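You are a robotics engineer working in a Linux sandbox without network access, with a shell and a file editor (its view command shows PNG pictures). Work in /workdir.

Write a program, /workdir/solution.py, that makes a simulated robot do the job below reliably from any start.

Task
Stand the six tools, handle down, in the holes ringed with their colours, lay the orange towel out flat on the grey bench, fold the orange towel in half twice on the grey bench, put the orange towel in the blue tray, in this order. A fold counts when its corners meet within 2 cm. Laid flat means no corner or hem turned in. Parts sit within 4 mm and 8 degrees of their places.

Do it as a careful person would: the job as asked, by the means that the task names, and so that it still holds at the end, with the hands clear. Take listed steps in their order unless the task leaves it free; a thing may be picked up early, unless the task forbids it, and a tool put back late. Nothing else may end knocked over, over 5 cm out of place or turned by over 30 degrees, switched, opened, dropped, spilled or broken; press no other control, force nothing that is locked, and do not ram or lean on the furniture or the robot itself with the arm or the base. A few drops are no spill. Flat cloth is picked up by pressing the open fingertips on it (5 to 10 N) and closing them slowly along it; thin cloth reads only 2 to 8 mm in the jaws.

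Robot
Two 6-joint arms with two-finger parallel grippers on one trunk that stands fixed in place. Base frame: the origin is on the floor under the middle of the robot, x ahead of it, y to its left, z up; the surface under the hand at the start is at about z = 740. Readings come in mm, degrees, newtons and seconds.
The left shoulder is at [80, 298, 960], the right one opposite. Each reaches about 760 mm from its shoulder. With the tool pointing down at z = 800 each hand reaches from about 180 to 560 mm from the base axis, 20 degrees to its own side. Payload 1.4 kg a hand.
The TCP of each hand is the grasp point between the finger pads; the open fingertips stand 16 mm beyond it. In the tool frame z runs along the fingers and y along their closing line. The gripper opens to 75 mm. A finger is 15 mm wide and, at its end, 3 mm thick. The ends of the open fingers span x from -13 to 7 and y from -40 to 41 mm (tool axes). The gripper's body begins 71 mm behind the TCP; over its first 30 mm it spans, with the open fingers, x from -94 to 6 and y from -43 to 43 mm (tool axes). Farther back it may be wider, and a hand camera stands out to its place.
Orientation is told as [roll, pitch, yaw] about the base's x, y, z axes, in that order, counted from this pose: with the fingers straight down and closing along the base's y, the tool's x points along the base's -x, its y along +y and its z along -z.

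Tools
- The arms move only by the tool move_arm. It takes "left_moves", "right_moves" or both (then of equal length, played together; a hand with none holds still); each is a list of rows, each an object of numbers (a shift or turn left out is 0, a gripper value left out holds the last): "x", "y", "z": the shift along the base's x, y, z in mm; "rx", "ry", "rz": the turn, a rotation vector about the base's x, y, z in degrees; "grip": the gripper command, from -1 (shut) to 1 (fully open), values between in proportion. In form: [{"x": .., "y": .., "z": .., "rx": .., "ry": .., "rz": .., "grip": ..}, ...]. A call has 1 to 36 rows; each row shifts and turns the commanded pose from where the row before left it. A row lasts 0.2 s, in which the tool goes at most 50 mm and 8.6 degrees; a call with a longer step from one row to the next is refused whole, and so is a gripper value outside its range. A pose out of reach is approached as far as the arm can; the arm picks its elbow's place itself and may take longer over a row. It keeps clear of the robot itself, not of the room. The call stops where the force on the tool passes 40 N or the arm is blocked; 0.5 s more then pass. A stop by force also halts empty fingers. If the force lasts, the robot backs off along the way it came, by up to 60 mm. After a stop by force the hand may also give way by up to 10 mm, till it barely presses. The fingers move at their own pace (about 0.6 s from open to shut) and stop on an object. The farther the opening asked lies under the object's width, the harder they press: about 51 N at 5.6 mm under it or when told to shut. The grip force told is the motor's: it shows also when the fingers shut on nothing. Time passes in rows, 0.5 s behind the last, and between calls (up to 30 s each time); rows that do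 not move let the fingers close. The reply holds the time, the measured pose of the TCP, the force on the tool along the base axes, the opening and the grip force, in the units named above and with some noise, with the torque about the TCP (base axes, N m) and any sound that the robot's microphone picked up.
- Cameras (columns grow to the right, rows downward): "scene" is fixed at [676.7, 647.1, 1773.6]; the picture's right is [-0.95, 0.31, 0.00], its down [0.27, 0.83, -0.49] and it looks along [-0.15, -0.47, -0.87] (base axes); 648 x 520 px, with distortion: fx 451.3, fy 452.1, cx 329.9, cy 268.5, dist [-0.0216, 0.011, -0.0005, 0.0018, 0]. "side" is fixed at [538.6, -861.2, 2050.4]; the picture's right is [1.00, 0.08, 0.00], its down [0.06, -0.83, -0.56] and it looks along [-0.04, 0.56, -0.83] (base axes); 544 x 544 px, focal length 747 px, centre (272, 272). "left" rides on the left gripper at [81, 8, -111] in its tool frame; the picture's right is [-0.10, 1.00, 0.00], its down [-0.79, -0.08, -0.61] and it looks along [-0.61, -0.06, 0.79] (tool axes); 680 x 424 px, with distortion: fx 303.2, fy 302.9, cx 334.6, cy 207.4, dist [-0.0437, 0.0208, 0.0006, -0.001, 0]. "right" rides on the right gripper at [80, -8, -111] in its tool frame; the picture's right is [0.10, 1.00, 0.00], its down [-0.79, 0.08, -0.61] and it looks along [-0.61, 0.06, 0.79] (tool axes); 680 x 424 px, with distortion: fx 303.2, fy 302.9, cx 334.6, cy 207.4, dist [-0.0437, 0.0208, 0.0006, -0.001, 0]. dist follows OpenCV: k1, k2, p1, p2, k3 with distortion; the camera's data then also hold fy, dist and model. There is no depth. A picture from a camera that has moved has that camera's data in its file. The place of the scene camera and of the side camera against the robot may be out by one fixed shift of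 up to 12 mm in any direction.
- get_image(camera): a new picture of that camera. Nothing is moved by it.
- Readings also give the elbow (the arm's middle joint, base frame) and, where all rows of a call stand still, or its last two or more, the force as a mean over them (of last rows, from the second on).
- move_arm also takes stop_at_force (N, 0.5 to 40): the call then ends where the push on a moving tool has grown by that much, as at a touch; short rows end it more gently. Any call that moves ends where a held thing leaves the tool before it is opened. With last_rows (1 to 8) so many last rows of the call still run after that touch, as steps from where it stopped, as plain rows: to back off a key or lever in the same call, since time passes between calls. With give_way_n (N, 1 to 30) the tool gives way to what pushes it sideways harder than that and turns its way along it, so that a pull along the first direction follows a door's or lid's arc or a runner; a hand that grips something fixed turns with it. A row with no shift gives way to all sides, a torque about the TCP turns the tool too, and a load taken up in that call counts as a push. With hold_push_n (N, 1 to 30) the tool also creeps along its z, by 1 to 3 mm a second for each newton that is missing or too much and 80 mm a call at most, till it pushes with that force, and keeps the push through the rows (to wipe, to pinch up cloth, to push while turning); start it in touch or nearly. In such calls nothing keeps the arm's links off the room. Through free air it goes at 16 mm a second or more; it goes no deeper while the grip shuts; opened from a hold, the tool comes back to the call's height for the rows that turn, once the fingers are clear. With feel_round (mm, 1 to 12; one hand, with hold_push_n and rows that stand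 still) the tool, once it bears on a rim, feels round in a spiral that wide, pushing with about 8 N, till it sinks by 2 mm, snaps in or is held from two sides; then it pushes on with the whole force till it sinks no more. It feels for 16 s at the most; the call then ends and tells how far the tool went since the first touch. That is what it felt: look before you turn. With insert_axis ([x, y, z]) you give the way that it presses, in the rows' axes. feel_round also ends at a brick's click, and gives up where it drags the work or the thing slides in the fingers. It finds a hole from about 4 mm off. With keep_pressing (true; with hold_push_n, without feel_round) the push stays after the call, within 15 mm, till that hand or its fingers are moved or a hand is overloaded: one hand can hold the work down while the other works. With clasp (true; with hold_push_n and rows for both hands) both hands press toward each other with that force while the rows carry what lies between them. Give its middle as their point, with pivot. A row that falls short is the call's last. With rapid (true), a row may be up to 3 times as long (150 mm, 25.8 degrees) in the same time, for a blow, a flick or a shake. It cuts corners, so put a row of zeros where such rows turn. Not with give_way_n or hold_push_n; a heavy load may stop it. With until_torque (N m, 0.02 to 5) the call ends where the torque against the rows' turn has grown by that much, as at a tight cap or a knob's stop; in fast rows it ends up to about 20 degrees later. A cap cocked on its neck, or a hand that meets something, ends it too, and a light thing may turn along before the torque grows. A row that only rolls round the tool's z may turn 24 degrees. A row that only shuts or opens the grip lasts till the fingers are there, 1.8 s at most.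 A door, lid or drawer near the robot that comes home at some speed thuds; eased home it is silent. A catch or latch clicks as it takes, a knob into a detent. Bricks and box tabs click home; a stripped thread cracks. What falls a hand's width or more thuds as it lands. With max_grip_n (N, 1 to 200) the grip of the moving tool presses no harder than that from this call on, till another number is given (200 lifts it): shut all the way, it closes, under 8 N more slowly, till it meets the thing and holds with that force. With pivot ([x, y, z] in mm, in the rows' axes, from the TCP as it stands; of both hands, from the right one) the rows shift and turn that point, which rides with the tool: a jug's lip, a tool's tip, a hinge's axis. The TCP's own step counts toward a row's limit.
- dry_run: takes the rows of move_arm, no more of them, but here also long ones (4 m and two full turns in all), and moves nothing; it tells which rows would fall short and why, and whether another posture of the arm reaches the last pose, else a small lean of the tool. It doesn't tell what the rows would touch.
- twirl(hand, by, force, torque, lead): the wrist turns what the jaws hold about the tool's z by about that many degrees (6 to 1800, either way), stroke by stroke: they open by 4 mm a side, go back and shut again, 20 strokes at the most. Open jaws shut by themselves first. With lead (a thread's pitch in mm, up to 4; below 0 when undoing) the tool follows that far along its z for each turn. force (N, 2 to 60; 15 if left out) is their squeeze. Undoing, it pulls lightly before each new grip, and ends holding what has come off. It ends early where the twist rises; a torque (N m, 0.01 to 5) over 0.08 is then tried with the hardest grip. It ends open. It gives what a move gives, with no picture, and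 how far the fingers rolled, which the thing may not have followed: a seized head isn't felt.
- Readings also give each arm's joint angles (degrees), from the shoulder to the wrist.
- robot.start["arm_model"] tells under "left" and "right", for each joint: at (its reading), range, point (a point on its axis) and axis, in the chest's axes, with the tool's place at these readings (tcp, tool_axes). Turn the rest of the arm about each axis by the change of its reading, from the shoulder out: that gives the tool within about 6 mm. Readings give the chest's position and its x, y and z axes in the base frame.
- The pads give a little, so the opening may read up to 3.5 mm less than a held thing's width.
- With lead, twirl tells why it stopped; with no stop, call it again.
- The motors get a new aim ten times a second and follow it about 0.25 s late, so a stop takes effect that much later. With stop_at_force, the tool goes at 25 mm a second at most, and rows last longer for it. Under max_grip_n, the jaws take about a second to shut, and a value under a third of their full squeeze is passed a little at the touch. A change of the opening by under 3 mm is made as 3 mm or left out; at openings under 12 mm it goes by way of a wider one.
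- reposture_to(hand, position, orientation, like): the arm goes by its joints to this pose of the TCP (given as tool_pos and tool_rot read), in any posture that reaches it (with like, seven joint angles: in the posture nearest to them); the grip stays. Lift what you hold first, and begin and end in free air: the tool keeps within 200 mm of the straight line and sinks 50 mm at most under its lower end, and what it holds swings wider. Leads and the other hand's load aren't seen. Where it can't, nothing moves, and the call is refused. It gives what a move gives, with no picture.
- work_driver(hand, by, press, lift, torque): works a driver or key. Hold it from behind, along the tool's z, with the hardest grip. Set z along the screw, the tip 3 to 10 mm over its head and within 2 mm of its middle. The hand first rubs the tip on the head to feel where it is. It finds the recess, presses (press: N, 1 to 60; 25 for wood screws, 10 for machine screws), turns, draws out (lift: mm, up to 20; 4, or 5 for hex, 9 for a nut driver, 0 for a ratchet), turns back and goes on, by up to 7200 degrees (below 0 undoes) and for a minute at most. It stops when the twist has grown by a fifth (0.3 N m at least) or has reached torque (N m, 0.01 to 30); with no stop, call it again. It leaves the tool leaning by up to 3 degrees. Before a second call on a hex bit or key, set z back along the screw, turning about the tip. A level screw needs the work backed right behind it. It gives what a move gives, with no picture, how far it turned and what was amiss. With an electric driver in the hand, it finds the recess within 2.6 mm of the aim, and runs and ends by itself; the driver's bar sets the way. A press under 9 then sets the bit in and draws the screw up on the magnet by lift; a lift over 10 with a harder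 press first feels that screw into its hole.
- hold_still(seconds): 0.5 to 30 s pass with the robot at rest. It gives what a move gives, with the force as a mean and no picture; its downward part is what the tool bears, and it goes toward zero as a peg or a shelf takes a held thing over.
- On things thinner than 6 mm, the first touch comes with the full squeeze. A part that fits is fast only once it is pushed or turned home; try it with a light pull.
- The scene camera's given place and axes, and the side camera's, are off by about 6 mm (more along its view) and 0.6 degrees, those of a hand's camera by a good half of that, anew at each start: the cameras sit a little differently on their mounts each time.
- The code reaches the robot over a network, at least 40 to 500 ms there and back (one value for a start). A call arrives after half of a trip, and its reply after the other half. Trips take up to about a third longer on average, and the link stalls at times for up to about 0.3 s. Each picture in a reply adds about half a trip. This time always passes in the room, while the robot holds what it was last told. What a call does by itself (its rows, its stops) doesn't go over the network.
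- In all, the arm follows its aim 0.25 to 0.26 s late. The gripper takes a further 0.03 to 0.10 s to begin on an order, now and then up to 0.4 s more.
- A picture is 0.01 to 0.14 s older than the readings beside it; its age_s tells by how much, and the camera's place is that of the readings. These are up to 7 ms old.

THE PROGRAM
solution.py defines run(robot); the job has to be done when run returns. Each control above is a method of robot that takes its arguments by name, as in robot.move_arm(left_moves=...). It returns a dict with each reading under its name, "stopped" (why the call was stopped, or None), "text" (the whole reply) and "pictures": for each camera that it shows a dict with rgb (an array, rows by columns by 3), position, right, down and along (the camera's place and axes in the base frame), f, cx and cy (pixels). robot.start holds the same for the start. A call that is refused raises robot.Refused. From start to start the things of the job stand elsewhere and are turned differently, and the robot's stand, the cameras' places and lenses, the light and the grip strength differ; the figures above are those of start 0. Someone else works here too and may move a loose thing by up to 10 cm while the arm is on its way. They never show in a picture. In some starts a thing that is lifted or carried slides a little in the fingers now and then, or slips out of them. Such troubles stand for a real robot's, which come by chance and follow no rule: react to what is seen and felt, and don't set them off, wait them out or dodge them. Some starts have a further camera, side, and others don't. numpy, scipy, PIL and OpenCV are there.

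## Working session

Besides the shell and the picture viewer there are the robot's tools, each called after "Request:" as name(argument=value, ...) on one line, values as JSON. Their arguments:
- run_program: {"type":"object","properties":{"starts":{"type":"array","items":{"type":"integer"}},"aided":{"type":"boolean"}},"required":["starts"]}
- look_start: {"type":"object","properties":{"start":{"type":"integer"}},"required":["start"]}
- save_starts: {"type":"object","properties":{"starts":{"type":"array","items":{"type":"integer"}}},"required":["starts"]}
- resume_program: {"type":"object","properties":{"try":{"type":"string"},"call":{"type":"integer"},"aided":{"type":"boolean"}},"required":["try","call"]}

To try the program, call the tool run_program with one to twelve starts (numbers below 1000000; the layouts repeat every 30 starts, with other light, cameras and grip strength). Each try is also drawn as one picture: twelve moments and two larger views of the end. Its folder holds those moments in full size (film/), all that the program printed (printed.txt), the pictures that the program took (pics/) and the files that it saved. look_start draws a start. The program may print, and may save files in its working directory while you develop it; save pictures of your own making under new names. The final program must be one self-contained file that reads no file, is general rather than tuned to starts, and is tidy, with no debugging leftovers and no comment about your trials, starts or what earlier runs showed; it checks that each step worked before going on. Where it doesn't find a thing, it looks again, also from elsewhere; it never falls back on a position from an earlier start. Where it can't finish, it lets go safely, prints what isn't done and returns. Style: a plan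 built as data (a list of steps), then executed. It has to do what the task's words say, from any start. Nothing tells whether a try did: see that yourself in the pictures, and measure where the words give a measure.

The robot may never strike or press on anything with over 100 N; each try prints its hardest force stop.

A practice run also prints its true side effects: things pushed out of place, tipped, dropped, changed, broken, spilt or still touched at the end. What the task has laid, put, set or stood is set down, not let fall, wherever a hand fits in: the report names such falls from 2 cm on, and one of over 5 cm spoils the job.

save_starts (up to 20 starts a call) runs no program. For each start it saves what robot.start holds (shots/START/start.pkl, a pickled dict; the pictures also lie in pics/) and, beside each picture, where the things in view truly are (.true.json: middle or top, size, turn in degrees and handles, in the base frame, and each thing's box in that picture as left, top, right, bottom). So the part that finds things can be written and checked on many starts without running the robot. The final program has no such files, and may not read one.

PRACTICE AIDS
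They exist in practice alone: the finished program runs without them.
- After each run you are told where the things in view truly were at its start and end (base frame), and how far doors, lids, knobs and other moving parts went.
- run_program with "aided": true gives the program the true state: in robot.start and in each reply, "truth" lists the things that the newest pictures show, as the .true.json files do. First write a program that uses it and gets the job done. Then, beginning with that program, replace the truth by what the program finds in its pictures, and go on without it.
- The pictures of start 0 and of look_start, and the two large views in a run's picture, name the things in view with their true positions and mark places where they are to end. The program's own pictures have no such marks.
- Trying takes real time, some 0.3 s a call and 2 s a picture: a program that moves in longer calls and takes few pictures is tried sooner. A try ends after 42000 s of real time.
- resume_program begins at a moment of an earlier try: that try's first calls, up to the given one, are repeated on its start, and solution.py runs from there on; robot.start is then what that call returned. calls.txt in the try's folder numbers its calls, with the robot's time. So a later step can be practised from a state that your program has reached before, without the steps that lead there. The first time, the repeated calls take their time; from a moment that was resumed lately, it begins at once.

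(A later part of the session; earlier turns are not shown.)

```bash
cd /workdir; cat > dev/s3.py <<'E'
import sys,re,glob,numpy as np,json
from scipy.spatial.distance import pdist
num=lambda s:np.array([float(x) for x in re.findall(r'-?\d+\.?\d*(?:e-?\d+)?',s)])
I=lambda a:str(np.round(a).astype(int).tolist()).replace(' ','')
def rel(C,yaw):
    a=np.radians(yaw); R=np.array([[np.cos(a),-np.sin(a),0],[np.sin(a),np.cos(a),0],[0,0,1]])
    return (C-[*C[0,:2],740])@R
def quad(C,yaw):
    r=rel(C,yaw); return 'A2%-8s B2%-12s B1%-12s m%2d'%(I(r[1,:2]),I(r[3]),I(r[2]),round(pdist(C[:,:2]).max()))
def pair(C,yaw):
    r=rel(C,yaw); return 'A%-12s B%-12s'%(I(r[1]),I(r[3]-[*r[2,:2],0]))
for which in (1,2,3):
  print('FOLD',which)
  for run in sys.argv[1:]:
   for d in sorted(glob.glob(f'/workdir/runs/{run}_start*'),key=lambda d:int(d.split('start')[-1])):
    step=None; var=''; name=d.split('start')[-1]
    for l in open(d+'/log.txt'):
        m=re.match(r'\s*([\d.]+) #(\d+)\s+(\S+)(.*)',l)
        if not m: continue
        t,n,key,rest=m.groups()
        if key=='STEP': step=1 if rest.endswith('in half') else 2 if rest.endswith('again') else 3 if rest.endswith('in the tray') else None; got={}; downs=[]
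        if key=='FOLDVAR': var=rest
        if step!=which: continue
        if key in('held','down','RELEASED','SPREAD','GAPS','CARRY','CARRIED','TRAY'):
            h,c=rest.split('|'); got[key]=num(h),np.array(json.loads(c)),h
            if key=='down': downs.append(got[key][0])
        if key in('HELD','HUNG','IN'): got[key]=num(rest)
        if which<3 and key in('DONE','NOT') and 'RELEASED' in got:
            C=np.array(json.loads(rest.split('| ')[-1])); yaw=got['RELEASED'][0][0]; h=got['held'][0]
            s='%s%s %s w%4.1f %4.1f miss %-22s'%(name,var,key[0],h[3],h[7],' '.join('%d/%d'%(v[2],v[8]) for v in downs[1:]))
            f=pair if which==1 else quad
            s+=' | rel '+f(got['RELEASED'][1],yaw)+' | end '+f(C,yaw)+' mv'+I((C-got['down'][1])[0,:2])+' '+(I(np.minimum(got['GAPS'][0],99)) if 'GAPS' in got and len(got['GAPS'][0]) else '')
            print(s)
        if which==3 and key in('CARRIED','TRAY') and 'CARRY' in got:
            b=got.pop('CARRY'); y0=b[0][-1]; a=got[key]; y1=a[0][-1]+(-90 if key=='TRAY' else 0)
            print(name,b[2].split()[0],key[:4],'w%.1f>%.1f>%.1f'%(got['HELD'][0],got['HUNG'][0],got['IN'][0]),'yaw%4d'%a[0][-1],quad(b[1],y0),'|',quad(a[1],y1),a[2][:6])
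E
python3 dev/s3.py 084
```

```text
FOLD 1
150 4.0 D w 4.6  4.2 miss -12/7 -12/16 -8/17     | rel A[2,15,4]     B[1,9,21]     | end A[2,15,4]     B[4,10,21]    mv[28,-10] [13,3]
152 4.0 D w 6.4  3.6 miss -3/3 -5/2 -1/0         | rel A[1,7,16]     B[7,9,6]      | end A[1,6,10]     B[7,8,6]      mv[10,-2] [10,4]
155 4.0 D w 3.2  3.8 miss 1/4 0/6 0/9            | rel A[1,-8,9]     B[-2,2,9]     | end A[4,-7,8]     B[-2,2,9]     mv[9,-3] [6,4]
156 1.5 D w 4.8  3.7 miss -2/2                   | rel A[-1,13,3]    B[9,25,3]     | end A[-2,14,3]    B[9,25,3]     mv[1,1] [23,2]
157 1.5 D w 4.0  4.3 miss -4/6 -2/8 -3/9         | rel A[1,12,15]    B[4,20,10]    | end A[2,12,15]    B[5,17,11]    mv[13,-8] [24,4]
159 4.0 D w 4.1  2.9 miss -6/3 -6/3 -6/7         | rel A[3,13,9]     B[12,18,7]    | end A[3,13,8]     B[11,18,7]    mv[18,-4] [18,3]
162 4.0 D w 4.3  4.1 miss -7/8 -9/12 -9/13       | rel A[-2,9,13]    B[3,10,10]    | end A[-1,8,14]    B[4,12,9]     mv[29,-13] [15,5]
163 1.5 D w 4.1  4.6 miss -2/1                   | rel A[-1,12,17]   B[8,23,4]     | end A[0,12,14]    B[8,23,4]     mv[6,-2] [21,4]
164 4.0 D w 4.0  3.8 miss -7/3 -6/0 -3/3         | rel A[3,12,13]    B[8,17,7]     | end A[3,12,14]    B[10,16,7]    mv[29,2] [17,4]
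165 4.0 D w 4.0  4.2 miss 1/6 0/7 -1/5           | rel A[3,2,10]     B[-11,5,10]   | end A[3,2,11]     B[-11,6,10]   mv[26,-5] [16,4]
165 1.5 D w 8.5  4.0 miss 0/3 0/7 -1/3           | rel A[-4,5,20]    B[7,12,16]    | end A[-3,6,18]    B[7,12,16]    mv[7,-4] [12,4]
167 1.5 D w 4.3  4.0 miss 0/9 -1/10 -3/10        | rel A[3,9,14]     B[-3,9,11]    | end A[3,8,13]     B[1,9,10]     mv[6,-10] [13,3]
167 1.5 N w 4.3  7.9 miss -8/6 -7/7 -6/8         | rel A[-1,18,12]   B[4,24,9]     | end A[-1,18,12]   B[4,23,9]     mv[7,-2] 
FOLD 2
150 4.0 D w12.2  7.8 miss -7/-3 -9/0 -10/0       | rel A2[14,0]   B2[16,-3,13]   B1[-2,3,32]    m19 | end A2[14,1]   B2[16,-2,12]   B1[-2,4,31]    m19 mv[31,-5] [18]
152 4.0 D w10.0  8.0 miss -5/-9 -2/-10 0/-12     | rel A2[7,2]    B2[9,4,21]     B1[-13,-1,21]  m23 | end A2[7,1]    B2[9,4,20]     B1[-9,2,21]    m18 mv[23,1] [24]
155 1.5 D w 9.0  8.6 miss -6/-8 -6/-6 -4/-7      | rel A2[-7,-4]  B2[7,-3,23]    B1[-15,-8,30]  m23 | end A2[-7,-3]  B2[6,-3,22]    B1[-15,-7,29]  m22 mv[3,-5] [25]
156 4.0 D w 7.0  7.4 miss -1/-5 0/-8 0/0         | rel A2[15,4]   B2[10,-1,17]   B1[8,5,31]     m15 | end A2[16,4]   B2[11,-2,15]   B1[9,4,26]     m16 mv[7,-1] [6]
157 4.0 D w 7.6  7.9 miss -7/-3 -7/-6 -9/-4      | rel A2[11,-2]  B2[7,-4,21]    B1[-5,-4,24]   m16 | end A2[11,-1]  B2[8,-3,21]    B1[-5,-4,24]   m16 mv[30,-5] [15]
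159 4.0 D w10.1  8.0 miss -10/-5 -6/-5 -15/-5    | rel A2[12,-3]  B2[11,-2,20]   B1[-1,3,26]    m14 | end A2[12,-1]  B2[11,1,20]    B1[-2,3,24]    m14 mv[24,16] [13]
162 1.5 D w 8.4  8.9 miss -3/-6 -2/-8 -1/-9      | rel A2[5,3]    B2[9,0,21]     B1[-7,-6,24]   m17 | end A2[4,2]    B2[9,0,21]     B1[-8,-5,24]   m18 mv[11,6] [20]
163 1.5 D w 6.2  8.6 miss -2/-4 -5/-4 -3/-5      | rel A2[11,1]   B2[0,-9,18]    B1[-2,-5,27]   m15 | end A2[11,0]   B2[0,-10,18]   B1[-2,-6,26]   m15 mv[4,-1] [8]
164 4.0 D w12.6  7.0 miss -4/-8 -3/-12 0/-11     | rel A2[11,2]   B2[12,7,20]    B1[-12,7,24]   m24 | end A2[11,1]   B2[13,6,19]    B1[-8,7,20]    m21 mv[23,7] [44]
165 1.5 D w10.8  8.5 miss -6/-7 -5/-7 -7/-5      | rel A2[2,-3]   B2[3,0,24]     B1[-15,-12,24] m22 | end A2[2,-2]   B2[3,1,24]     B1[-16,-10,23] m22 mv[8,-3] [22]
165 1.5 D w10.3  9.4 miss -7/-5 -14/-7 -8/-7     | rel A2[8,1]    B2[-1,-14,9]   B1[-15,-8,24]  m25 | end A2[8,1]    B2[-1,-14,9]   B1[-15,-9,24]  m25 mv[14,-8] [15]
167 1.5 D w10.2  7.9 miss -6/-7 -5/-9 -7/-8      | rel A2[7,-1]   B2[8,11,23]    B1[-9,2,26]    m19 | end A2[8,0]    B2[9,12,22]    B1[-8,1,23]    m20 mv[25,5] [16]
FOLD 3
150 V2 CARR w13.1>12.0>11.8 yaw  -4 A2[14,1]   B2[16,-1,12]   B1[-2,4,31]    m19 | A2[12,0]   B2[10,-4,12]   B1[-8,-6,30]   m20  True 
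150 V1 CARR w10.1>8.9>8.9 yaw   4 A2[12,0]   B2[10,-4,12]   B1[-8,-6,30]   m20 | A2[13,0]   B2[10,-3,13]   B1[-10,-6,29]  m24  True 
150 V3 TRAY w10.6>10.1>9.7 yaw   5 A2[13,0]   B2[10,-3,13]   B1[-10,-6,29]  m24 | A2[5,-13]  B2[4,-11,15]   B1[-14,-13,40] m19  GAP 1
152 V2 CARR w12.8>12.4>12.0 yaw   0 A2[7,-1]   B2[10,1,20]    B1[-8,4,21]    m18 | A2[3,2]    B2[6,0,20]     B1[-10,-1,22]  m16  True 
152 V1 CARR w8.0>7.6>7.6 yaw   9 A2[3,2]    B2[6,0,20]     B1[-10,-1,22]  m16 | A2[16,-11] B2[19,-10,20]  B1[-2,-11,29]  m21  True 
152 V3 TRAY w10.8>10.0>9.6 yaw   0 A2[16,-11] B2[19,-10,20]  B1[-2,-11,29]  m21 | A2[12,-32] B2[21,-26,19]  B1[6,-28,22]   m34  GAP 1
155 V1 CARR w9.0>8.6>8.6 yaw   5 A2[-7,-3]  B2[6,-3,22]    B1[-15,-6,29]  m22 | A2[-3,-5]  B2[10,-1,19]   B1[-9,-8,28]   m20  True 
155 V3 CARR w9.3>8.3>8.3 yaw   5 A2[-3,-5]  B2[10,-1,19]   B1[-9,-8,28]   m20 | A2[-7,-12] B2[3,-8,20]    B1[-16,-14,23] m22  True 
155 V2 TRAY w9.0>9.0>8.6 yaw   7 A2[-7,-12] B2[3,-8,20]    B1[-16,-14,23] m22 | A2[-14,-20] B2[-4,-21,20]  B1[-23,-24,25] m34  GAP 2
156 V2 CARR w12.9>12.6>12.2 yaw   0 A2[16,3]   B2[11,-3,15]   B1[9,3,26]     m16 | A2[14,3]   B2[13,6,15]    B1[12,7,25]    m14  True 
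156 V1 CARR w8.9>8.9>8.9 yaw  17 A2[14,3]   B2[13,6,15]    B1[12,7,25]    m14 | A2[20,5]   B2[23,7,15]    B1[21,8,23]    m24  True 
156 V3 TRAY w10.7>10.0>9.6 yaw   1 A2[20,5]   B2[23,7,15]    B1[21,8,23]    m24 | A2[23,-13] B2[27,-9,35]   B1[26,-5,43]   m28  GAP 8
157 V1 CARR w8.6>8.3>8.3 yaw  14 A2[11,0]   B2[8,-2,21]    B1[-4,-5,24]   m16 | A2[17,-6]  B2[19,-8,17]   B1[6,-17,23]   m20  True 
157 V2 CARR w11.5>11.2>11.2 yaw   0 A2[17,-6]  B2[19,-8,17]   B1[6,-17,23]   m20 | A2[11,-16] B2[12,-21,8]   B1[2,-23,16]   m24  True 
157 V3 TRAY w10.1>9.4>8.6 yaw   4 A2[11,-16] B2[12,-21,8]   B1[2,-23,16]   m24 | A2[56,-98] B2[54,-108,13] B1[39,-109,17] m120  GAP 1
159 V1 CARR w8.7>8.5>8.5 yaw  16 A2[12,-2]  B2[11,0,20]    B1[-1,3,24]    m14 | A2[15,2]   B2[20,4,20]    B1[4,3,24]     m21  True 
159 V3 CARR w12.0>11.3>11.1 yaw  -6 A2[15,2]   B2[20,4,20]    B1[4,3,24]     m21 | A2[18,3]   B2[23,5,21]    B1[7,5,26]     m23  True 
159 V2 TRAY w11.9>11.6>11.5 yaw  -2 A2[18,3]   B2[23,5,21]    B1[7,5,26]     m23 | A2[10,-3]  B2[17,2,23]    B1[2,1,27]     m17  GAP 1
162 V3 CARR w14.2>13.2>13.0 yaw  -4 A2[4,2]    B2[9,-2,21]    B1[-9,-3,24]   m18 | A2[5,1]    B2[9,2,18]     B1[-8,2,21]    m17  True 
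162 V2 CARR w12.7>12.5>12.2 yaw  -4 A2[5,1]    B2[9,2,18]     B1[-8,2,21]    m17 | A2[6,3]    B2[11,4,18]    B1[-4,4,21]    m15  True 
162 V1 TRAY w8.6>8.2>7.4 yaw   9 A2[6,3]    B2[11,4,18]    B1[-4,4,21]    m15 | A2[15,-16] B2[22,-15,20]  B1[8,-18,31]   m26  GAP 1
163 V2 CARR w13.4>12.2>12.0 yaw  -1 A2[11,0]   B2[0,-10,18]   B1[-2,-6,26]   m15 | A2[11,5]   B2[-8,-9,17]   B1[-7,-5,23]   m24  True 
163 V3 CARR w8.9>8.4>8.4 yaw  -4 A2[11,5]   B2[-8,-9,17]   B1[-7,-5,23]   m24 | A2[16,11]  B2[-3,-6,21]   B1[-3,-5,27]   m26  True 
163 V1 TRAY w9.1>8.6>8.4 yaw  26 A2[16,11]  B2[-3,-6,21]   B1[-3,-5,27]   m26 | A2[31,-2]  B2[23,-11,30]  B1[24,-14,38]  m31  GAP 4
164 V2 CARR w12.9>12.3>12.2 yaw   0 A2[11,-2]  B2[14,3,19]    B1[-7,8,20]    m21 | A2[12,-2]  B2[16,4,20]    B1[-6,5,21]    m22  True 
164 V3 CARR w12.4>11.1>10.9 yaw   0 A2[12,-2]  B2[16,4,20]    B1[-6,5,21]    m22 | A2[12,3]   B2[13,4,22]    B1[-10,5,22]   m23  True 
164 V1 TRAY w10.7>10.3>10.0 yaw  13 A2[12,3]   B2[13,4,22]    B1[-10,5,22]   m23 | A2[23,2]   B2[29,6,26]    B1[5,4,30]     m30  GAP 2
165 V1 CARR w8.8>8.4>8.2 yaw   9 A2[2,-2]   B2[3,1,24]     B1[-16,-10,23] m22 | A2[12,-5]  B2[12,-2,20]   B1[-8,-17,25]  m25  True 
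165 V3 CARR w8.7>7.9>7.9 yaw   2 A2[12,-5]  B2[12,-2,20]   B1[-8,-17,25]  m25 | A2[6,-1]   B2[11,-1,18]   B1[-13,-18,24] m30  True 
165 V2 TRAY w10.0>9.8>8.5 yaw   6 A2[6,-1]   B2[11,-1,18]   B1[-13,-18,24] m30 | A2[11,-1]  B2[12,2,23]    B1[-16,-11,24] m31  GAP 2
165 V2 CARR w10.0>10.0>9.9 yaw  -3 A2[8,2]    B2[0,-14,9]    B1[-14,-10,24] m25 | A2[2,-2]   B2[-9,-21,3]   B1[-22,-27,19] m35  True 
165 V3 CARR w8.5>8.2>8.2 yaw  11 A2[2,-2]   B2[-9,-21,3]   B1[-22,-27,19] m35 | A2[4,2]    B2[-24,-17,3]  B1[-39,-24,24] m50  True 
167 V2 CARR w8.9>8.6>8.6 yaw -16 A2[8,-2]   B2[11,10,22]   B1[-8,3,23]    m20 | A2[3,-17]  B2[9,-14,23]   B1[-7,-21,25]  m22  True 
167 V1 CARR w8.2>7.9>7.9 yaw  19 A2[3,-17]  B2[9,-14,23]   B1[-7,-21,25]  m22 | A2[17,-33] B2[28,-29,12]  B1[12,-34,21]  m40  False
```

```bash
cd /workdir; ls; ls dev dev/src; wc -l dev/src/*; cat dev/build.sh; cat dev/full.py; cat dev/t13.py
```

```text
dev
pics
runs
shots
solution.py
start0
dev:
G.pkl
a1.py
a2.py
a3.py
a4.py
a5.py
a6.py
a7.py
a8.py
a9.py
b1.py
b2.py
b3.py
b4.py
b5.py
b6.py
b7.py
b8.py
build.sh
c1.py
c2.py
c3.py
c4.py
c5.py
chain.py
chain2.py
chain3.py
chain4.py
chain5.py
chain6.py
chain7.py
crop.py
d1.py
d2.py
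devlib.py
e1.py
ed.py
env.py
f1.py
f2.py
fits.pkl
fp.py
full.py
g1.py
h.py
h1.py
h2.py
k1.py
k2.py
kin0.py
last.sh
lay.py
layouts.py
m.png
m1.png
m2.png
mont.py
p1.py
p2.py
p3.py
p4.py
p5.py
pick.py
q.py
r1.py
r2.py
s.py
s2.py
s3.py
show.py
src
src_048
src_049
src_050
src_051
src_052
src_056
src_056pre
src_057
src_068
src_083
t1.py
t10.py
t11.py
t12.py
t13.py
t2.py
t3.py
t4.py
t5.py
t6.py
t7.py
t8.py
t9.py
top.py
u1.py
u2.py
u3.py
u4.py
u5.py
v.py
vis0.py
z.py
z2.py
z3.py

dev/src:
10_geometry.py
20_views.py
30_board.py
40_arms.py
50_survey.py
60_tools.py
65_reach.py
68_finding.py
70_cloth.py
72_tray.py
74_flatten.py
76_fold.py
90_plan.py
   157 dev/src/10_geometry.py
   120 dev/src/20_views.py
   206 dev/src/30_board.py
   264 dev/src/40_arms.py
   302 dev/src/50_survey.py
   379 dev/src/60_tools.py
   125 dev/src/65_reach.py
   257 dev/src/68_finding.py
   179 dev/src/70_cloth.py
   104 dev/src/72_tray.py
   218 dev/src/74_flatten.py
   277 dev/src/76_fold.py
    87 dev/src/90_plan.py
  2675 total
#!/bin/bash
# usage: build.sh main.py
cd /workdir; cat dev/src/[0-9]*.py dev/devlib.py "$1" > solution.py && python3 -c "
import ast;ast.parse(open('/workdir/solution.py').read())" && date
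MAIN_VAR = dict(until=1000)
HOLDS = {'V1': Hold(135, 75, 60, 32, 6, 0), 'V2': Hold(90, 64, 56, 27, 30, 20), 'V3': Hold(90, 57, 48, 24, 30, 20)}
def carries(scene):
    global HOLD
    r = VAR['rng']; names = list(r.permutation(list(HOLDS)))
    for name in names[:2]:
        HOLD = HOLDS[name]; LOG('CARRY', name, frame_yaw(scene.towel), STACK())
        take_packet(scene)
        inward = lay_packet(scene, raised(level_pose(scene.workplace + [160, -25], 90), -TRAY_FLOOR), LANDING, 2)
        let_go(scene, {scene.rig.right: [s * along(inward) + z * UP for s, z in ((-10, 10), (-50, 22), (-56, 90))]}, 50)
        ok = lies_as(QUARTERED, scene, inspect(scene))
        LOG('CARRIED', ok, frame_yaw(scene.towel), STACK())
        if not ok: raise Failure('packet spoilt')
    HOLD = HOLDS[names[2]]; LOG('CARRY', names[2], frame_yaw(scene.towel), STACK())
    put_in_tray(scene)
def varied(action):
    def act(scene):
        VAR['press'] = float(VAR['rng'].choice([1.5, 4.0])); LOG('FOLDVAR', VAR['press'])
        return action(scene)
    return act
def run(robot):
    global CORNERS_MEET
    robot = Spy(robot)
    scene = Scene(robot); rig = scene.rig
    survey(scene)
    scene.stand.filled = set(COLOURS); scene.board.lying = {}
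    withdraw(rig)
    CHECKPOINT('surveyed', scene)
    r = np.random.default_rng(int(abs(robot.start['left_tool_pos'][0] * 10 + robot.start['right_tool_pos'][1] * 1000)))
    VAR.update(until=850, rng=r); CORNERS_MEET = 70
    plan = build_plan(scene)[6:-2]
    plan[1] = plan[1]._replace(action=varied(plan[1].action))
    plan[3] = plan[3]._replace(action=varied(plan[3].action))
    plan[4] = plan[4]._replace(action=carries)
    while _STATE['t'] < 720:
        left = execute(scene, [Step('', lambda s: None, None, 1)] + plan)
        LOG('LEFT', [s.name for s in left])
    attempt('put the tray back', return_tray, scene)
    withdraw(rig)
```

```bash
cd /workdir/dev/src; cat 76_fold* 90_plan*
```

```text
# ---------------------------------------------------------------- folding the towel
# A state of the towel: its height at the near, right, far and left side, the bounds of its length (along x) and width,
# how far a corner may be missing, the area that creases may cover, and the corners at which folded corners have to meet.

State = namedtuple('State', 'heights least most lack creases meeting')
SPREAD = State((LAYER,) * 4, (345, 270), (430, 315), 20, np.inf, ())
FLAT = State((LAYER,) * 4, (398, 285), (430, 312), 14, 400, ())
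HALVED = State((16, 12, 12, 12), (188, 275), (225, 328), 24, np.inf, (2, 3))
TURNED = State((12, 12, 12, 16), (275, 188), (328, 225), 24, np.inf, (1, 2))
QUARTERED = State((24, 22, 22, 26), (132, 178), (172, 230), 34, np.inf, (2,))
CORNERS_MEET = 20.0

HEM_INSET = 21.0
HOVER = 60.0  # the height from which a hand looks at its corner
# A fold: the state before it; how far the hands lean and roll for the pinch, how deep and hard they take the hem and how far they go along with it;
# how high they draw the hem, the length that is laid over, how far they roll to lay it down and how far they may part;
# and where each hand ends, ahead and to the left of the place on the far hem that matches its grip.
Fold = namedtuple('Fold', 'state lean opening depth force follow lift radius roll stretch ends release')
# The first fold lays its upper layer a little to the left, which the thickness of the second takes back.
FIRST_FOLD = Fold(FLAT, 8.0, 54.0, 42.0, 4.0, 0.0, 250.0, 168.0, 0.0, 25.0, {'left': (-38, 15, 0), 'right': (-45, 10, 0)}, ((12, 6), (52, 8), (58, 80)))
SECOND_FOLD = Fold(TURNED, 21.0, 62.0, 53.0, 8.0, 28.0, 116.0, 111.0, 15.0, 8.0, {'left': (-44, -3, 0), 'right': (-47, -5, 0)}, ((22, 0), (26, 14), (62, 14), (66, 80)))
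OWN_CORNERS = {'left': (0, 3), 'right': (1, 2)}  # the near and the far one


def corner_gap(view, corner, outward, floor, top):
    """How far the corner of the uppermost layer lies back from the corner of the whole stack; layers end where the shading steps."""
    plan = Plan(corner[:2] - 110, corner[:2] + 110, 1.0)
    shading = cv2.GaussianBlur(plan.lay(view, np.log(view.rgb[..., 0].astype(np.float32) + 10), top), (0, 0), 1.0)
    even, ends = length(np.dstack(np.gradient(shading))) < 0.02, []
    for z, mask in ((top, even), ((floor + top) / 2, True)):
        mask = mask & (plan.lay(view, view.towel.astype(np.float32), z) > 0.5) & (length(plan.xy - corner[:2]) < 110)
        cells = plan.xy[largest_patch(cv2.morphologyEx(mask.astype(np.uint8), cv2.MORPH_OPEN, disc(4)) > 0)]
        if len(cells) < 1000:
            return np.inf
        out = cells @ along(outward)[:2]
        ends.append(cells[out > out.max() - 2].mean(0))
    step_width = 4.0
    return length(np.maximum(abs((ends[1] - ends[0]) @ rz(outward - 45)[:2, :2]) - step_width, 0))


def lies_as(state, scene, views):
    """Whether the towel lies as a full, smooth rectangle of this state's size; notes its corners."""
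    footprint = towel_footprint(views, BENCH + np.mean(state.heights) / 2)
    box = footprint.box()
    if box is None:
        return False
    scene.towel, seen, share = fit_towel(views, box, state.heights, 0.08)
    sizes = sizes_of(scene.towel).reshape(2, 2)[:, ::-1]
    lack, creased = footprint.lack_at(scene.towel), footprint.creased_within(scene.towel, 0)
    LOG('  slab', scene.towel.astype(int).tolist(), sizes.ravel().round(), share, 'lack', lack, 'creased', creased, CORNERS())
    return (sizes > state.least).all() and (sizes < state.most).all() and share > 0.68 and lack.max() < state.lack and creased < state.creases


def lies_folded(state, scene, views):
    """Whether the towel lies in this state, with its corners meeting."""
    if not lies_as(state, scene, views):
        return False
    seen_by = {view.name: view for view in views}
    gaps = [corner_gap(seen_by['left' if k in OWN_CORNERS['left'] else 'right'], scene.towel[k], frame_yaw(scene.towel) + 135 + 90 * k, BENCH, BENCH + state.heights[2])
            for k in state.meeting]
    LOG('  GAPS', np.array(gaps), STACK())
    return max(gaps) < CORNERS_MEET


def sight_corner(view, state, corners, k):
    """The towel's corners, refitted to the rims close by one of them."""
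    uv = rim_of(view, view.towel, view.tray)
    close = length(view.on_level(uv, BENCH + LAYER)[:, :2] - corners[k]) < 80
    fitted, seen, share = fit_slab([(view, uv[close])], corners, state.heights, 1.0)
    LOG('  corner', view.name, k, fitted[k], fitted[k] - corners[k], seen, share)
    return fitted if max(seen[k], seen[k - 1]) > 20 else corners


def sight_towel(scene, arm, state, k):
    """One of the towel's corners and the heading of its sides, as the hand above that corner sees them."""
    view = look(scene, arm.name)
    DUMP('hover', [view])
    corners, seen, share = fit_towel([view], scene.towel, state.heights, 0.15)
    LOG('  sight', arm.name, (corners - scene.towel).round().tolist(), seen, share)
    if share < 0.55 or min(seen[k], seen[k - 1]) < 30 or length(corners - scene.towel).min() > 22:
        raise Failure('the towel has moved')
    return at_height(sight_corner(view, state, corners, k)[k], BENCH), frame_yaw(corners)


def check_grips(scene, grips, opening):
    for arm, pose in grips.items():
        if arm.slack(pose) < 0 or scene.room(arm, pose, opening) < 3:
            raise Failure('the %s hand cannot get at the towel' % arm.name)


def hem_axes(fold, arm, ahead, roll=0.0):
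    return turn(roll * along(ahead + 90)) @ hand_axes(ahead - 90 * arm.side, fold.lean)


def take_hem(scene, fold):
    """Pinches the near hem by its corners; returns the heading across it, and how far from its side of the towel each hand has it."""
    arms, ahead = scene.rig.arms.values(), heading(scene.towel[1] - scene.towel[0]) + 90

    def grips_at(corners):
        grips = {arm: tips_at(corner + rz(ahead) @ [fold.depth - fold.opening / 2, -arm.side * HEM_INSET, 0], hem_axes(fold, arm, ahead, -3)) for arm, corner in corners.items()}
        check_grips(scene, grips, fold.opening)
        return grips

    grips = grips_at({arm: at_height(scene.towel[OWN_CORNERS[arm.name][0]], BENCH) for arm in arms})
    travel(scene, {arm: raised(grip, HOVER) for arm, grip in grips.items()}, dict.fromkeys(arms, fold.opening), rest=4)
    corners = {arm: sight_towel(scene, arm, fold.state, OWN_CORNERS[arm.name][0])[0] for arm in arms}
    if fold.state is FLAT: ORDER()
    pinch(scene.rig, {arm: (pose, shifted(pose, fold.follow * along(ahead))) for arm, pose in grips_at(corners).items()}, fold.opening, fold.force)
    check_holding(arms)
    LOG('  held', *[x for arm in arms for x in ((tips_of(arm.pose) - corners[arm]) @ rz(ahead), arm.width)], STACK())
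    return ahead, {arm: (tips_of(arm.pose) - corners[arm]) @ along(ahead + 90) for arm in arms}


def sight_hem(scene, fold, arm, middle, ahead):
    """The last strip of what lies on the bench ahead of the hands, as this hand sees it; None if its hem does not lie clean."""
    view = look(scene, arm.name)
    DUMP('apex', [view])
    footprint, width = towel_footprint([view]), sizes_of(scene.towel)[2]
    forth, across = ((footprint.cells - middle[:2]) @ rz(ahead)[:2, :2]).T
    if (abs(across) < width / 2).sum() < 500:
        return None
    strip = rectangle(middle + (np.percentile(forth[abs(across) < width / 2], 99) - 45) * along(ahead), ahead, (45, width / 2))
    corners, seen, share = fit_towel([view], strip, fold.state.heights, 0.12)
    lack = footprint.lack_at(corners[2:])
    LOG('  apex', arm.name, arm.width, corners[2:].round().tolist(), (corners - strip)[2:].round().tolist(), seen, share, 'lack', lack, CORNERS())
    return corners if seen[2] > 60 and lack.max() < 6 + fold.state.lack else None


def fold_over(scene, fold):
    """Lifts the near hem, which draws the far one into reach, and lays it onto that one, each hand by the sight of its own corner."""
    rig, arms = scene.rig, scene.rig.arms.values()
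    ahead, insets = take_hem(scene, fold)
    held = {arm: at_height(tips_of(arm.pose), BENCH) for arm in arms}
    middle, gap = sum(held.values()) / 2, length(held[rig.left] - held[rig.right])

    def carry_hem(points, way, speed):
        carry_cloth(scene, {arm: [(point + s * along(ahead) + z * UP, hem_axes(fold, arm, ahead, roll)) for s, z, roll in way] for arm, point in points.items()}, speed, rest=4)

    def ends_for(strips):
        ends = {arm: at_height(strip[OWN_CORNERS[arm.name][1]], BENCH) + rz(ahead) @ fold.ends[arm.name] + insets[arm] * along(ahead + 90) for arm, strip in strips.items()}
        ends[rig.left] -= max(length(ends[rig.left] - ends[rig.right]) - gap - fold.stretch, 0) * along(ahead + 90)
        return ends

    back = np.clip(scene.workplace[0] + 12 - middle[0], -70, 10)
    carry_hem({arm: point + 3 * arm.side * along(ahead + 90) for arm, point in held.items()}, [(0, 60, 0), (back, fold.lift, 0), (back, fold.radius, 0)], 110)
    strips = [strip for arm in arms for strip in [sight_hem(scene, fold, arm, middle, ahead)] if strip is not None]
    if not strips:
        raise Failure('the far hem does not lie clean')
    strip, height = np.mean(strips, 0), 10 + fold.state.heights[2]
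    ahead, strips = heading(strip[3] - strip[2]) - 90, dict.fromkeys(arms, strip)
    ends = ends_for(strips)
    carry_hem(ends, [(-0.84 * fold.radius, 1.02 * fold.radius, 0), (-45, HOVER, fold.roll)], 90)
    for _ in range(4):
        views = [look(scene, arm.name) for arm in arms]
        DUMP('near', views)
        strips = {arm: sight_corner(view, fold.state, strips[arm], OWN_CORNERS[arm.name][1]) for arm, view in zip(arms, views)}
        ends = ends_for(strips)
        LOG('  down', *[x for arm in ends for x in (ends[arm][:2], (tips_of(arm.pose) - ends[arm]) @ rz(ahead), arm.width)], 'gap', gap, length(ends[rig.left] - ends[rig.right]), STACK())
        if max(abs((end - tips_of(arm.pose)) @ along(ahead)) for arm, end in ends.items()) < 3.5:
            break
        carry_hem(ends, [(0, height, fold.roll)], 60)
        rig.settle({arm: tips_at(end + height * UP, arm.pose[1]) for arm, end in ends.items()}, 2.0, 16 * UP, (1, 1, 0.3), tries=3)
    let_go(scene, dict.fromkeys(arms, [s * along(ahead) + z * UP for s, z in fold.release]), 50)
    rig.grip(arms, [50] * 2)
    DUMP('released', [look(scene, arm.name) for arm in arms]); LOG('  RELEASED', ahead, STACK())
    top = 2 * fold.state.heights[2]
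    spread(rig, {arm: tips_at(end + VAR.get('from', -8) * along(ahead) + top * UP, hem_axes(fold, arm, ahead)) for arm, end in ends.items()}, along(ahead), VAR.get('press', 2))
    DUMP('spread', [look(scene, arm.name) for arm in arms]); LOG('  SPREAD', ahead, STACK())
    if fold.state is TURNED:
        arm = rig.right; corner = at_height(strips[arm][2], BENCH)
        carry(scene, {arm: [(corner + rz(ahead) @ [-4, 45, 52], hand_axes(ahead + 90, 42))], rig.left: [(tips_of(rig.left.pose) + [0, 40, 30], rig.left.pose[1])]}, rest=4)
        DUMP('oblique', [look(scene, 'right')]); LOG('  OBLIQUE', STACK())


def lies_halved(scene, views):
    return lies_as(TURNED, scene, views) or lies_folded(HALVED, scene, views)


def turning_left(scene):
    """The turn and the shift that bring the halved towel lengthwise onto the workplace."""
    corners, sizes = scene.towel, sizes_of(scene.towel)
    angle = wrap(-frame_yaw(corners) + 90 * (sizes[0] > sizes[1]) + 45, 180) - 45
    return angle, scene.workplace + [TOWEL_WIDTH / 2 + 12, 0] - corners.mean(0)


def lies_turned(scene, views):
    if not lies_as(TURNED, scene, views):
        return False
    angle, shift = turning_left(scene)
    return abs(angle) < 10 and -30 < shift[0] < 20 and abs(shift[1]) < 30


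def turn_towel(scene):
    """Slides the halved towel round by two fingertips until it lies lengthwise."""
    angle, shift = turning_left(scene)
    middle, radius = at_height(scene.towel.mean(0), BENCH + 2 * LAYER), 120.0
    start, angle = 33 - angle, 1.05 * angle
    LOG('  TURN', angle, shift, start, STACK())
    slide(scene, {arm: [(middle + s * at_height(shift, 0) + arm.side * (radius + s * abs(angle) / 30) * along(start + s * angle), hand_axes(start + s * angle - 85))
                        for s in np.linspace(0, 1, 2 + int(abs(angle) / 18))] for arm in scene.rig.arms.values()})


# ---------------------------------------------------------------- putting the towel in the tray
# The folded towel is carried by the corner at which its own four corners lie, so that these cannot part.

Hold = namedtuple('Hold', 'across opening depth follow side run')
HANG_HEIGHT = 272.0
HOLD = Hold(90.0, 64.0, 56.0, 27.0, 30.0, 20.0)
# The way by which it is laid down: the distance from where the hand ends, the height, and the hand's roll.
LANDING = (190, HANG_HEIGHT, 12), (180, 200, 12), (120, 150, 12), (50, 80, 15), (10, 35, 20), (0, 14, 20)


def packet_axes(inward, roll):
    """The right hand's axes across the folded towel's corner, rolled so that the outer finger stands lower."""
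    return turn(-roll * along(inward + 90)) @ hand_axes(inward - 90, 6)


def take_packet(scene):
    """Pinches the folded towel by its open corner, with the outer finger on the bench, and lifts it until it hangs."""
    rig, arm = scene.rig, scene.rig.right

    def grip_at(corner, yaw):
        inward = yaw + HOLD.across
        point = corner + rz(inward) @ [HOLD.depth - HOLD.opening / 2, HOLD.side, 0]
        grip = tips_at(point + HOLD.opening / 2 * np.sin(np.radians(14)) * UP, packet_axes(inward, 14)), tips_at(point + HOLD.follow * along(inward), packet_axes(inward, 30))
        check_grips(scene, {arm: raised(grip[0], 4)}, HOLD.opening)
        return grip

    travel(scene, {arm: raised(grip_at(at_height(scene.towel[2], BENCH), frame_yaw(scene.towel))[0], 80), rig.left: rest_pose(rig.left)}, {arm: HOLD.opening}, rest=4)
    corner, yaw = sight_towel(scene, arm, QUARTERED, 2)
    pinch(rig, {arm: grip_at(corner, yaw)}, HOLD.opening, 9.0)
    check_holding([arm])
    tips, inward = tips_of(arm.pose), yaw + HOLD.across
    LOG('  HELD', arm.width, (tips - corner) @ rz(inward), ((STACK() - tips) @ rz(inward)).round().tolist())
    carry_cloth(scene, {arm: [(tips + s * along(inward + HOLD.run) + z * UP, packet_axes(inward, 12)) for s, z in ((10, 60), (60, 150), (110, HANG_HEIGHT))]}, speed=100, rest=2)
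    LOG('  HUNG', arm.width, ((STACK() - tips_of(arm.pose)) @ rz(inward)).round().tolist())


def lay_packet(scene, frame, way, rest):
    """Takes the hanging towel along a part of the way by which it comes to lie lengthwise about the origin of a frame."""
    grip = np.array([-100, -77, TRAY_FLOOR]) + rz(HOLD.across - 90) @ [HOLD.depth - HOLD.opening / 2 + HOLD.follow - 6, HOLD.side, 0]
    arm, end, inward = scene.rig.right, frame[0] + frame[1] @ grip, heading(frame[1][:, 0]) + HOLD.across - 90
    carry_cloth(scene, {arm: [(end + s * along(inward + HOLD.run) + z * UP, packet_axes(inward, roll)) for s, z, roll in way]}, speed=100, rest=rest)
    LOG('  IN', arm.width, (tips_of(arm.pose) - end) @ rz(inward), ((STACK() - end) @ rz(inward)).round().tolist())
    return inward


def put_in_tray(scene):
    """Lays the folded towel into the tray, which is looked at anew while the towel hangs over it."""
    rig = scene.rig
    take_packet(scene)
    lay_packet(scene, scene.tray.pose, LANDING[:1], 4)
    views = [look(scene, name) for name in ['right', *rig.fixed]]
    DUMP('lifted', views)
    fit_tray(scene, views)
    scene.tray_touched = True
    inward = lay_packet(scene, scene.tray.pose, LANDING, 2)
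    let_go(scene, {rig.right: [s * along(inward) + z * UP for s, z in ((-10, 10), (-50, 22), (-56, 90))]}, 50)


def lies_in_tray(scene, views):
    """Whether the towel lies within the tray's walls and has kept its shape, as seen from above."""
    find_tray(scene, views[1:3])
    look_at(scene.rig, scene.rig.right, scene.tray.pose[0], 400)
    views = [look(scene, 'right')]
    DUMP('intray', views)
    fit_tray(scene, views)
    footprint = towel_footprint(views, BENCH + 22)
    box = footprint.box()
    if box is None:
        return False
    beyond, sizes = np.percentile(outside_sides(scene.tray.corners, footprint.cells).max(1), 99.5), np.sort(sizes_of(box)[:2])
    LOG('  in tray', footprint.area, sizes, footprint.area / sizes.prod(), beyond, scene.tray.to_local(at_height(box.mean(0), BENCH)), frame_yaw(box) - scene.tray.yaw, scene.tray.pose[0], scene.tray.yaw, CORNERS())
    LOG('  TRAY GAP', corner_gap(views[0], box[1], frame_yaw(box) - 135, BENCH + TRAY_FLOOR, BENCH + 32), frame_yaw(box), STACK())
    return beyond < 2 and (sizes > QUARTERED.least).all() and (sizes < np.add(QUARTERED.most, 12)).all() and footprint.area > 0.78 * sizes.prod()


# ---------------------------------------------------------------- the plan
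# A step's check, if it has one, tells from fresh views of the bench whether its result holds.

Step = namedtuple('Step', 'name action check tries')


def build_plan(scene):
    """The tools from the middle of the board outward, then the towel."""
    colours = sorted(COLOURS, key=lambda colour: abs(NOTCH_X[scene.board.notches[colour]] + 12))
    return [Step('stand the %s tool in its hole' % colour, partial(stand_tool, colour=colour), None, 1) for colour in colours] + [
        Step('lay the towel flat', lay_flat, lies_flat, 12),
        Step('fold the towel in half', partial(fold_over, fold=FIRST_FOLD), lies_halved, 12),
        Step('turn the towel lengthwise', turn_towel, lies_turned, 24),
        Step('fold the towel in half again', partial(fold_over, fold=SECOND_FOLD), partial(lies_folded, QUARTERED), 9),
        Step('put the towel in the tray', put_in_tray, lies_in_tray, 5),
        Step('put the tray back', return_tray, None, 2),
        Step('see that all tools stand', check_tools, None, 2)]


def attempt(name, action, *arguments):
    """The result of an action, True if it has none, or False if it fails."""
    try:
        result = action(*arguments)
    except TROUBLES as trouble:
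        print('Could not %s: %s.' % (name, trouble))
        LOG('TROUBLE', trouble, CORNERS(), '' if isinstance(trouble, Failure) else traceback.format_exc())
        return False
    return True if result is None else result


def inspect(scene):
    """Frees both hands and returns fresh views of the bench."""
    arms = list(scene.rig.arms.values())
    put_down(scene, arms)
    views = overview(scene, arms)
    DUMP('after', views)
    fit_tray(scene, views[1:3])
    return views


def execute(scene, plan):
    """Works through the plan, going back as far as a failed step has undone earlier ones; returns the steps left undone."""
    used, k, missed = dict.fromkeys(plan, 0), 0, 0
    while k < len(plan) and used[plan[k]] < plan[k].tries:
        step = plan[k]
        used[step] += 1
        LOG('STEP', step.name)
        worked = attempt(step.name, step.action, scene)
        if not step.check:
            k += worked
            CHECKPOINT(step.name, scene)
            continue
        views = attempt('look at the bench', inspect, scene)
        if not views:
            withdraw(scene.rig)
            views = attempt('look at the bench', inspect, scene)
        if not views:
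            break
        if worked and attempt('check the towel', step.check, scene, views):
            LOG('DONE', step.name, REPORT(), STACK())
            CHECKPOINT(step.name, scene)
            k, missed = k + 1, 0
        else:
            LOG('NOT DONE', step.name, REPORT(), STACK())
            CHECKPOINT('not ' + step.name, scene)
            if _STATE['t'] > VAR.get('until', 1e9): return plan[k:]
            missed += 1
            while plan[k - 1].check and not (missed < 4 and attempt('check the towel', plan[k - 1].check, scene, views)):
                k -= 1
    return plan[k:]


def run(robot):
    robot = Spy(robot); VAR.update(MAIN_VAR)
    scene = Scene(robot)
    if attempt('find the tools', survey, scene):
        CHECKPOINT('surveyed', scene)
        undone = [step.name for step in execute(scene, build_plan(scene))]
        if undone and scene.tray:
            attempt('put the tray back', return_tray, scene)
    else:
        undone = ['the whole job']
    attempt('take the hands clear', withdraw, scene.rig)
    LOG('LEFT', undone, REPORT())
    print('Not done: %s.' % '; '.join(undone) if undone else 'All done.')
```

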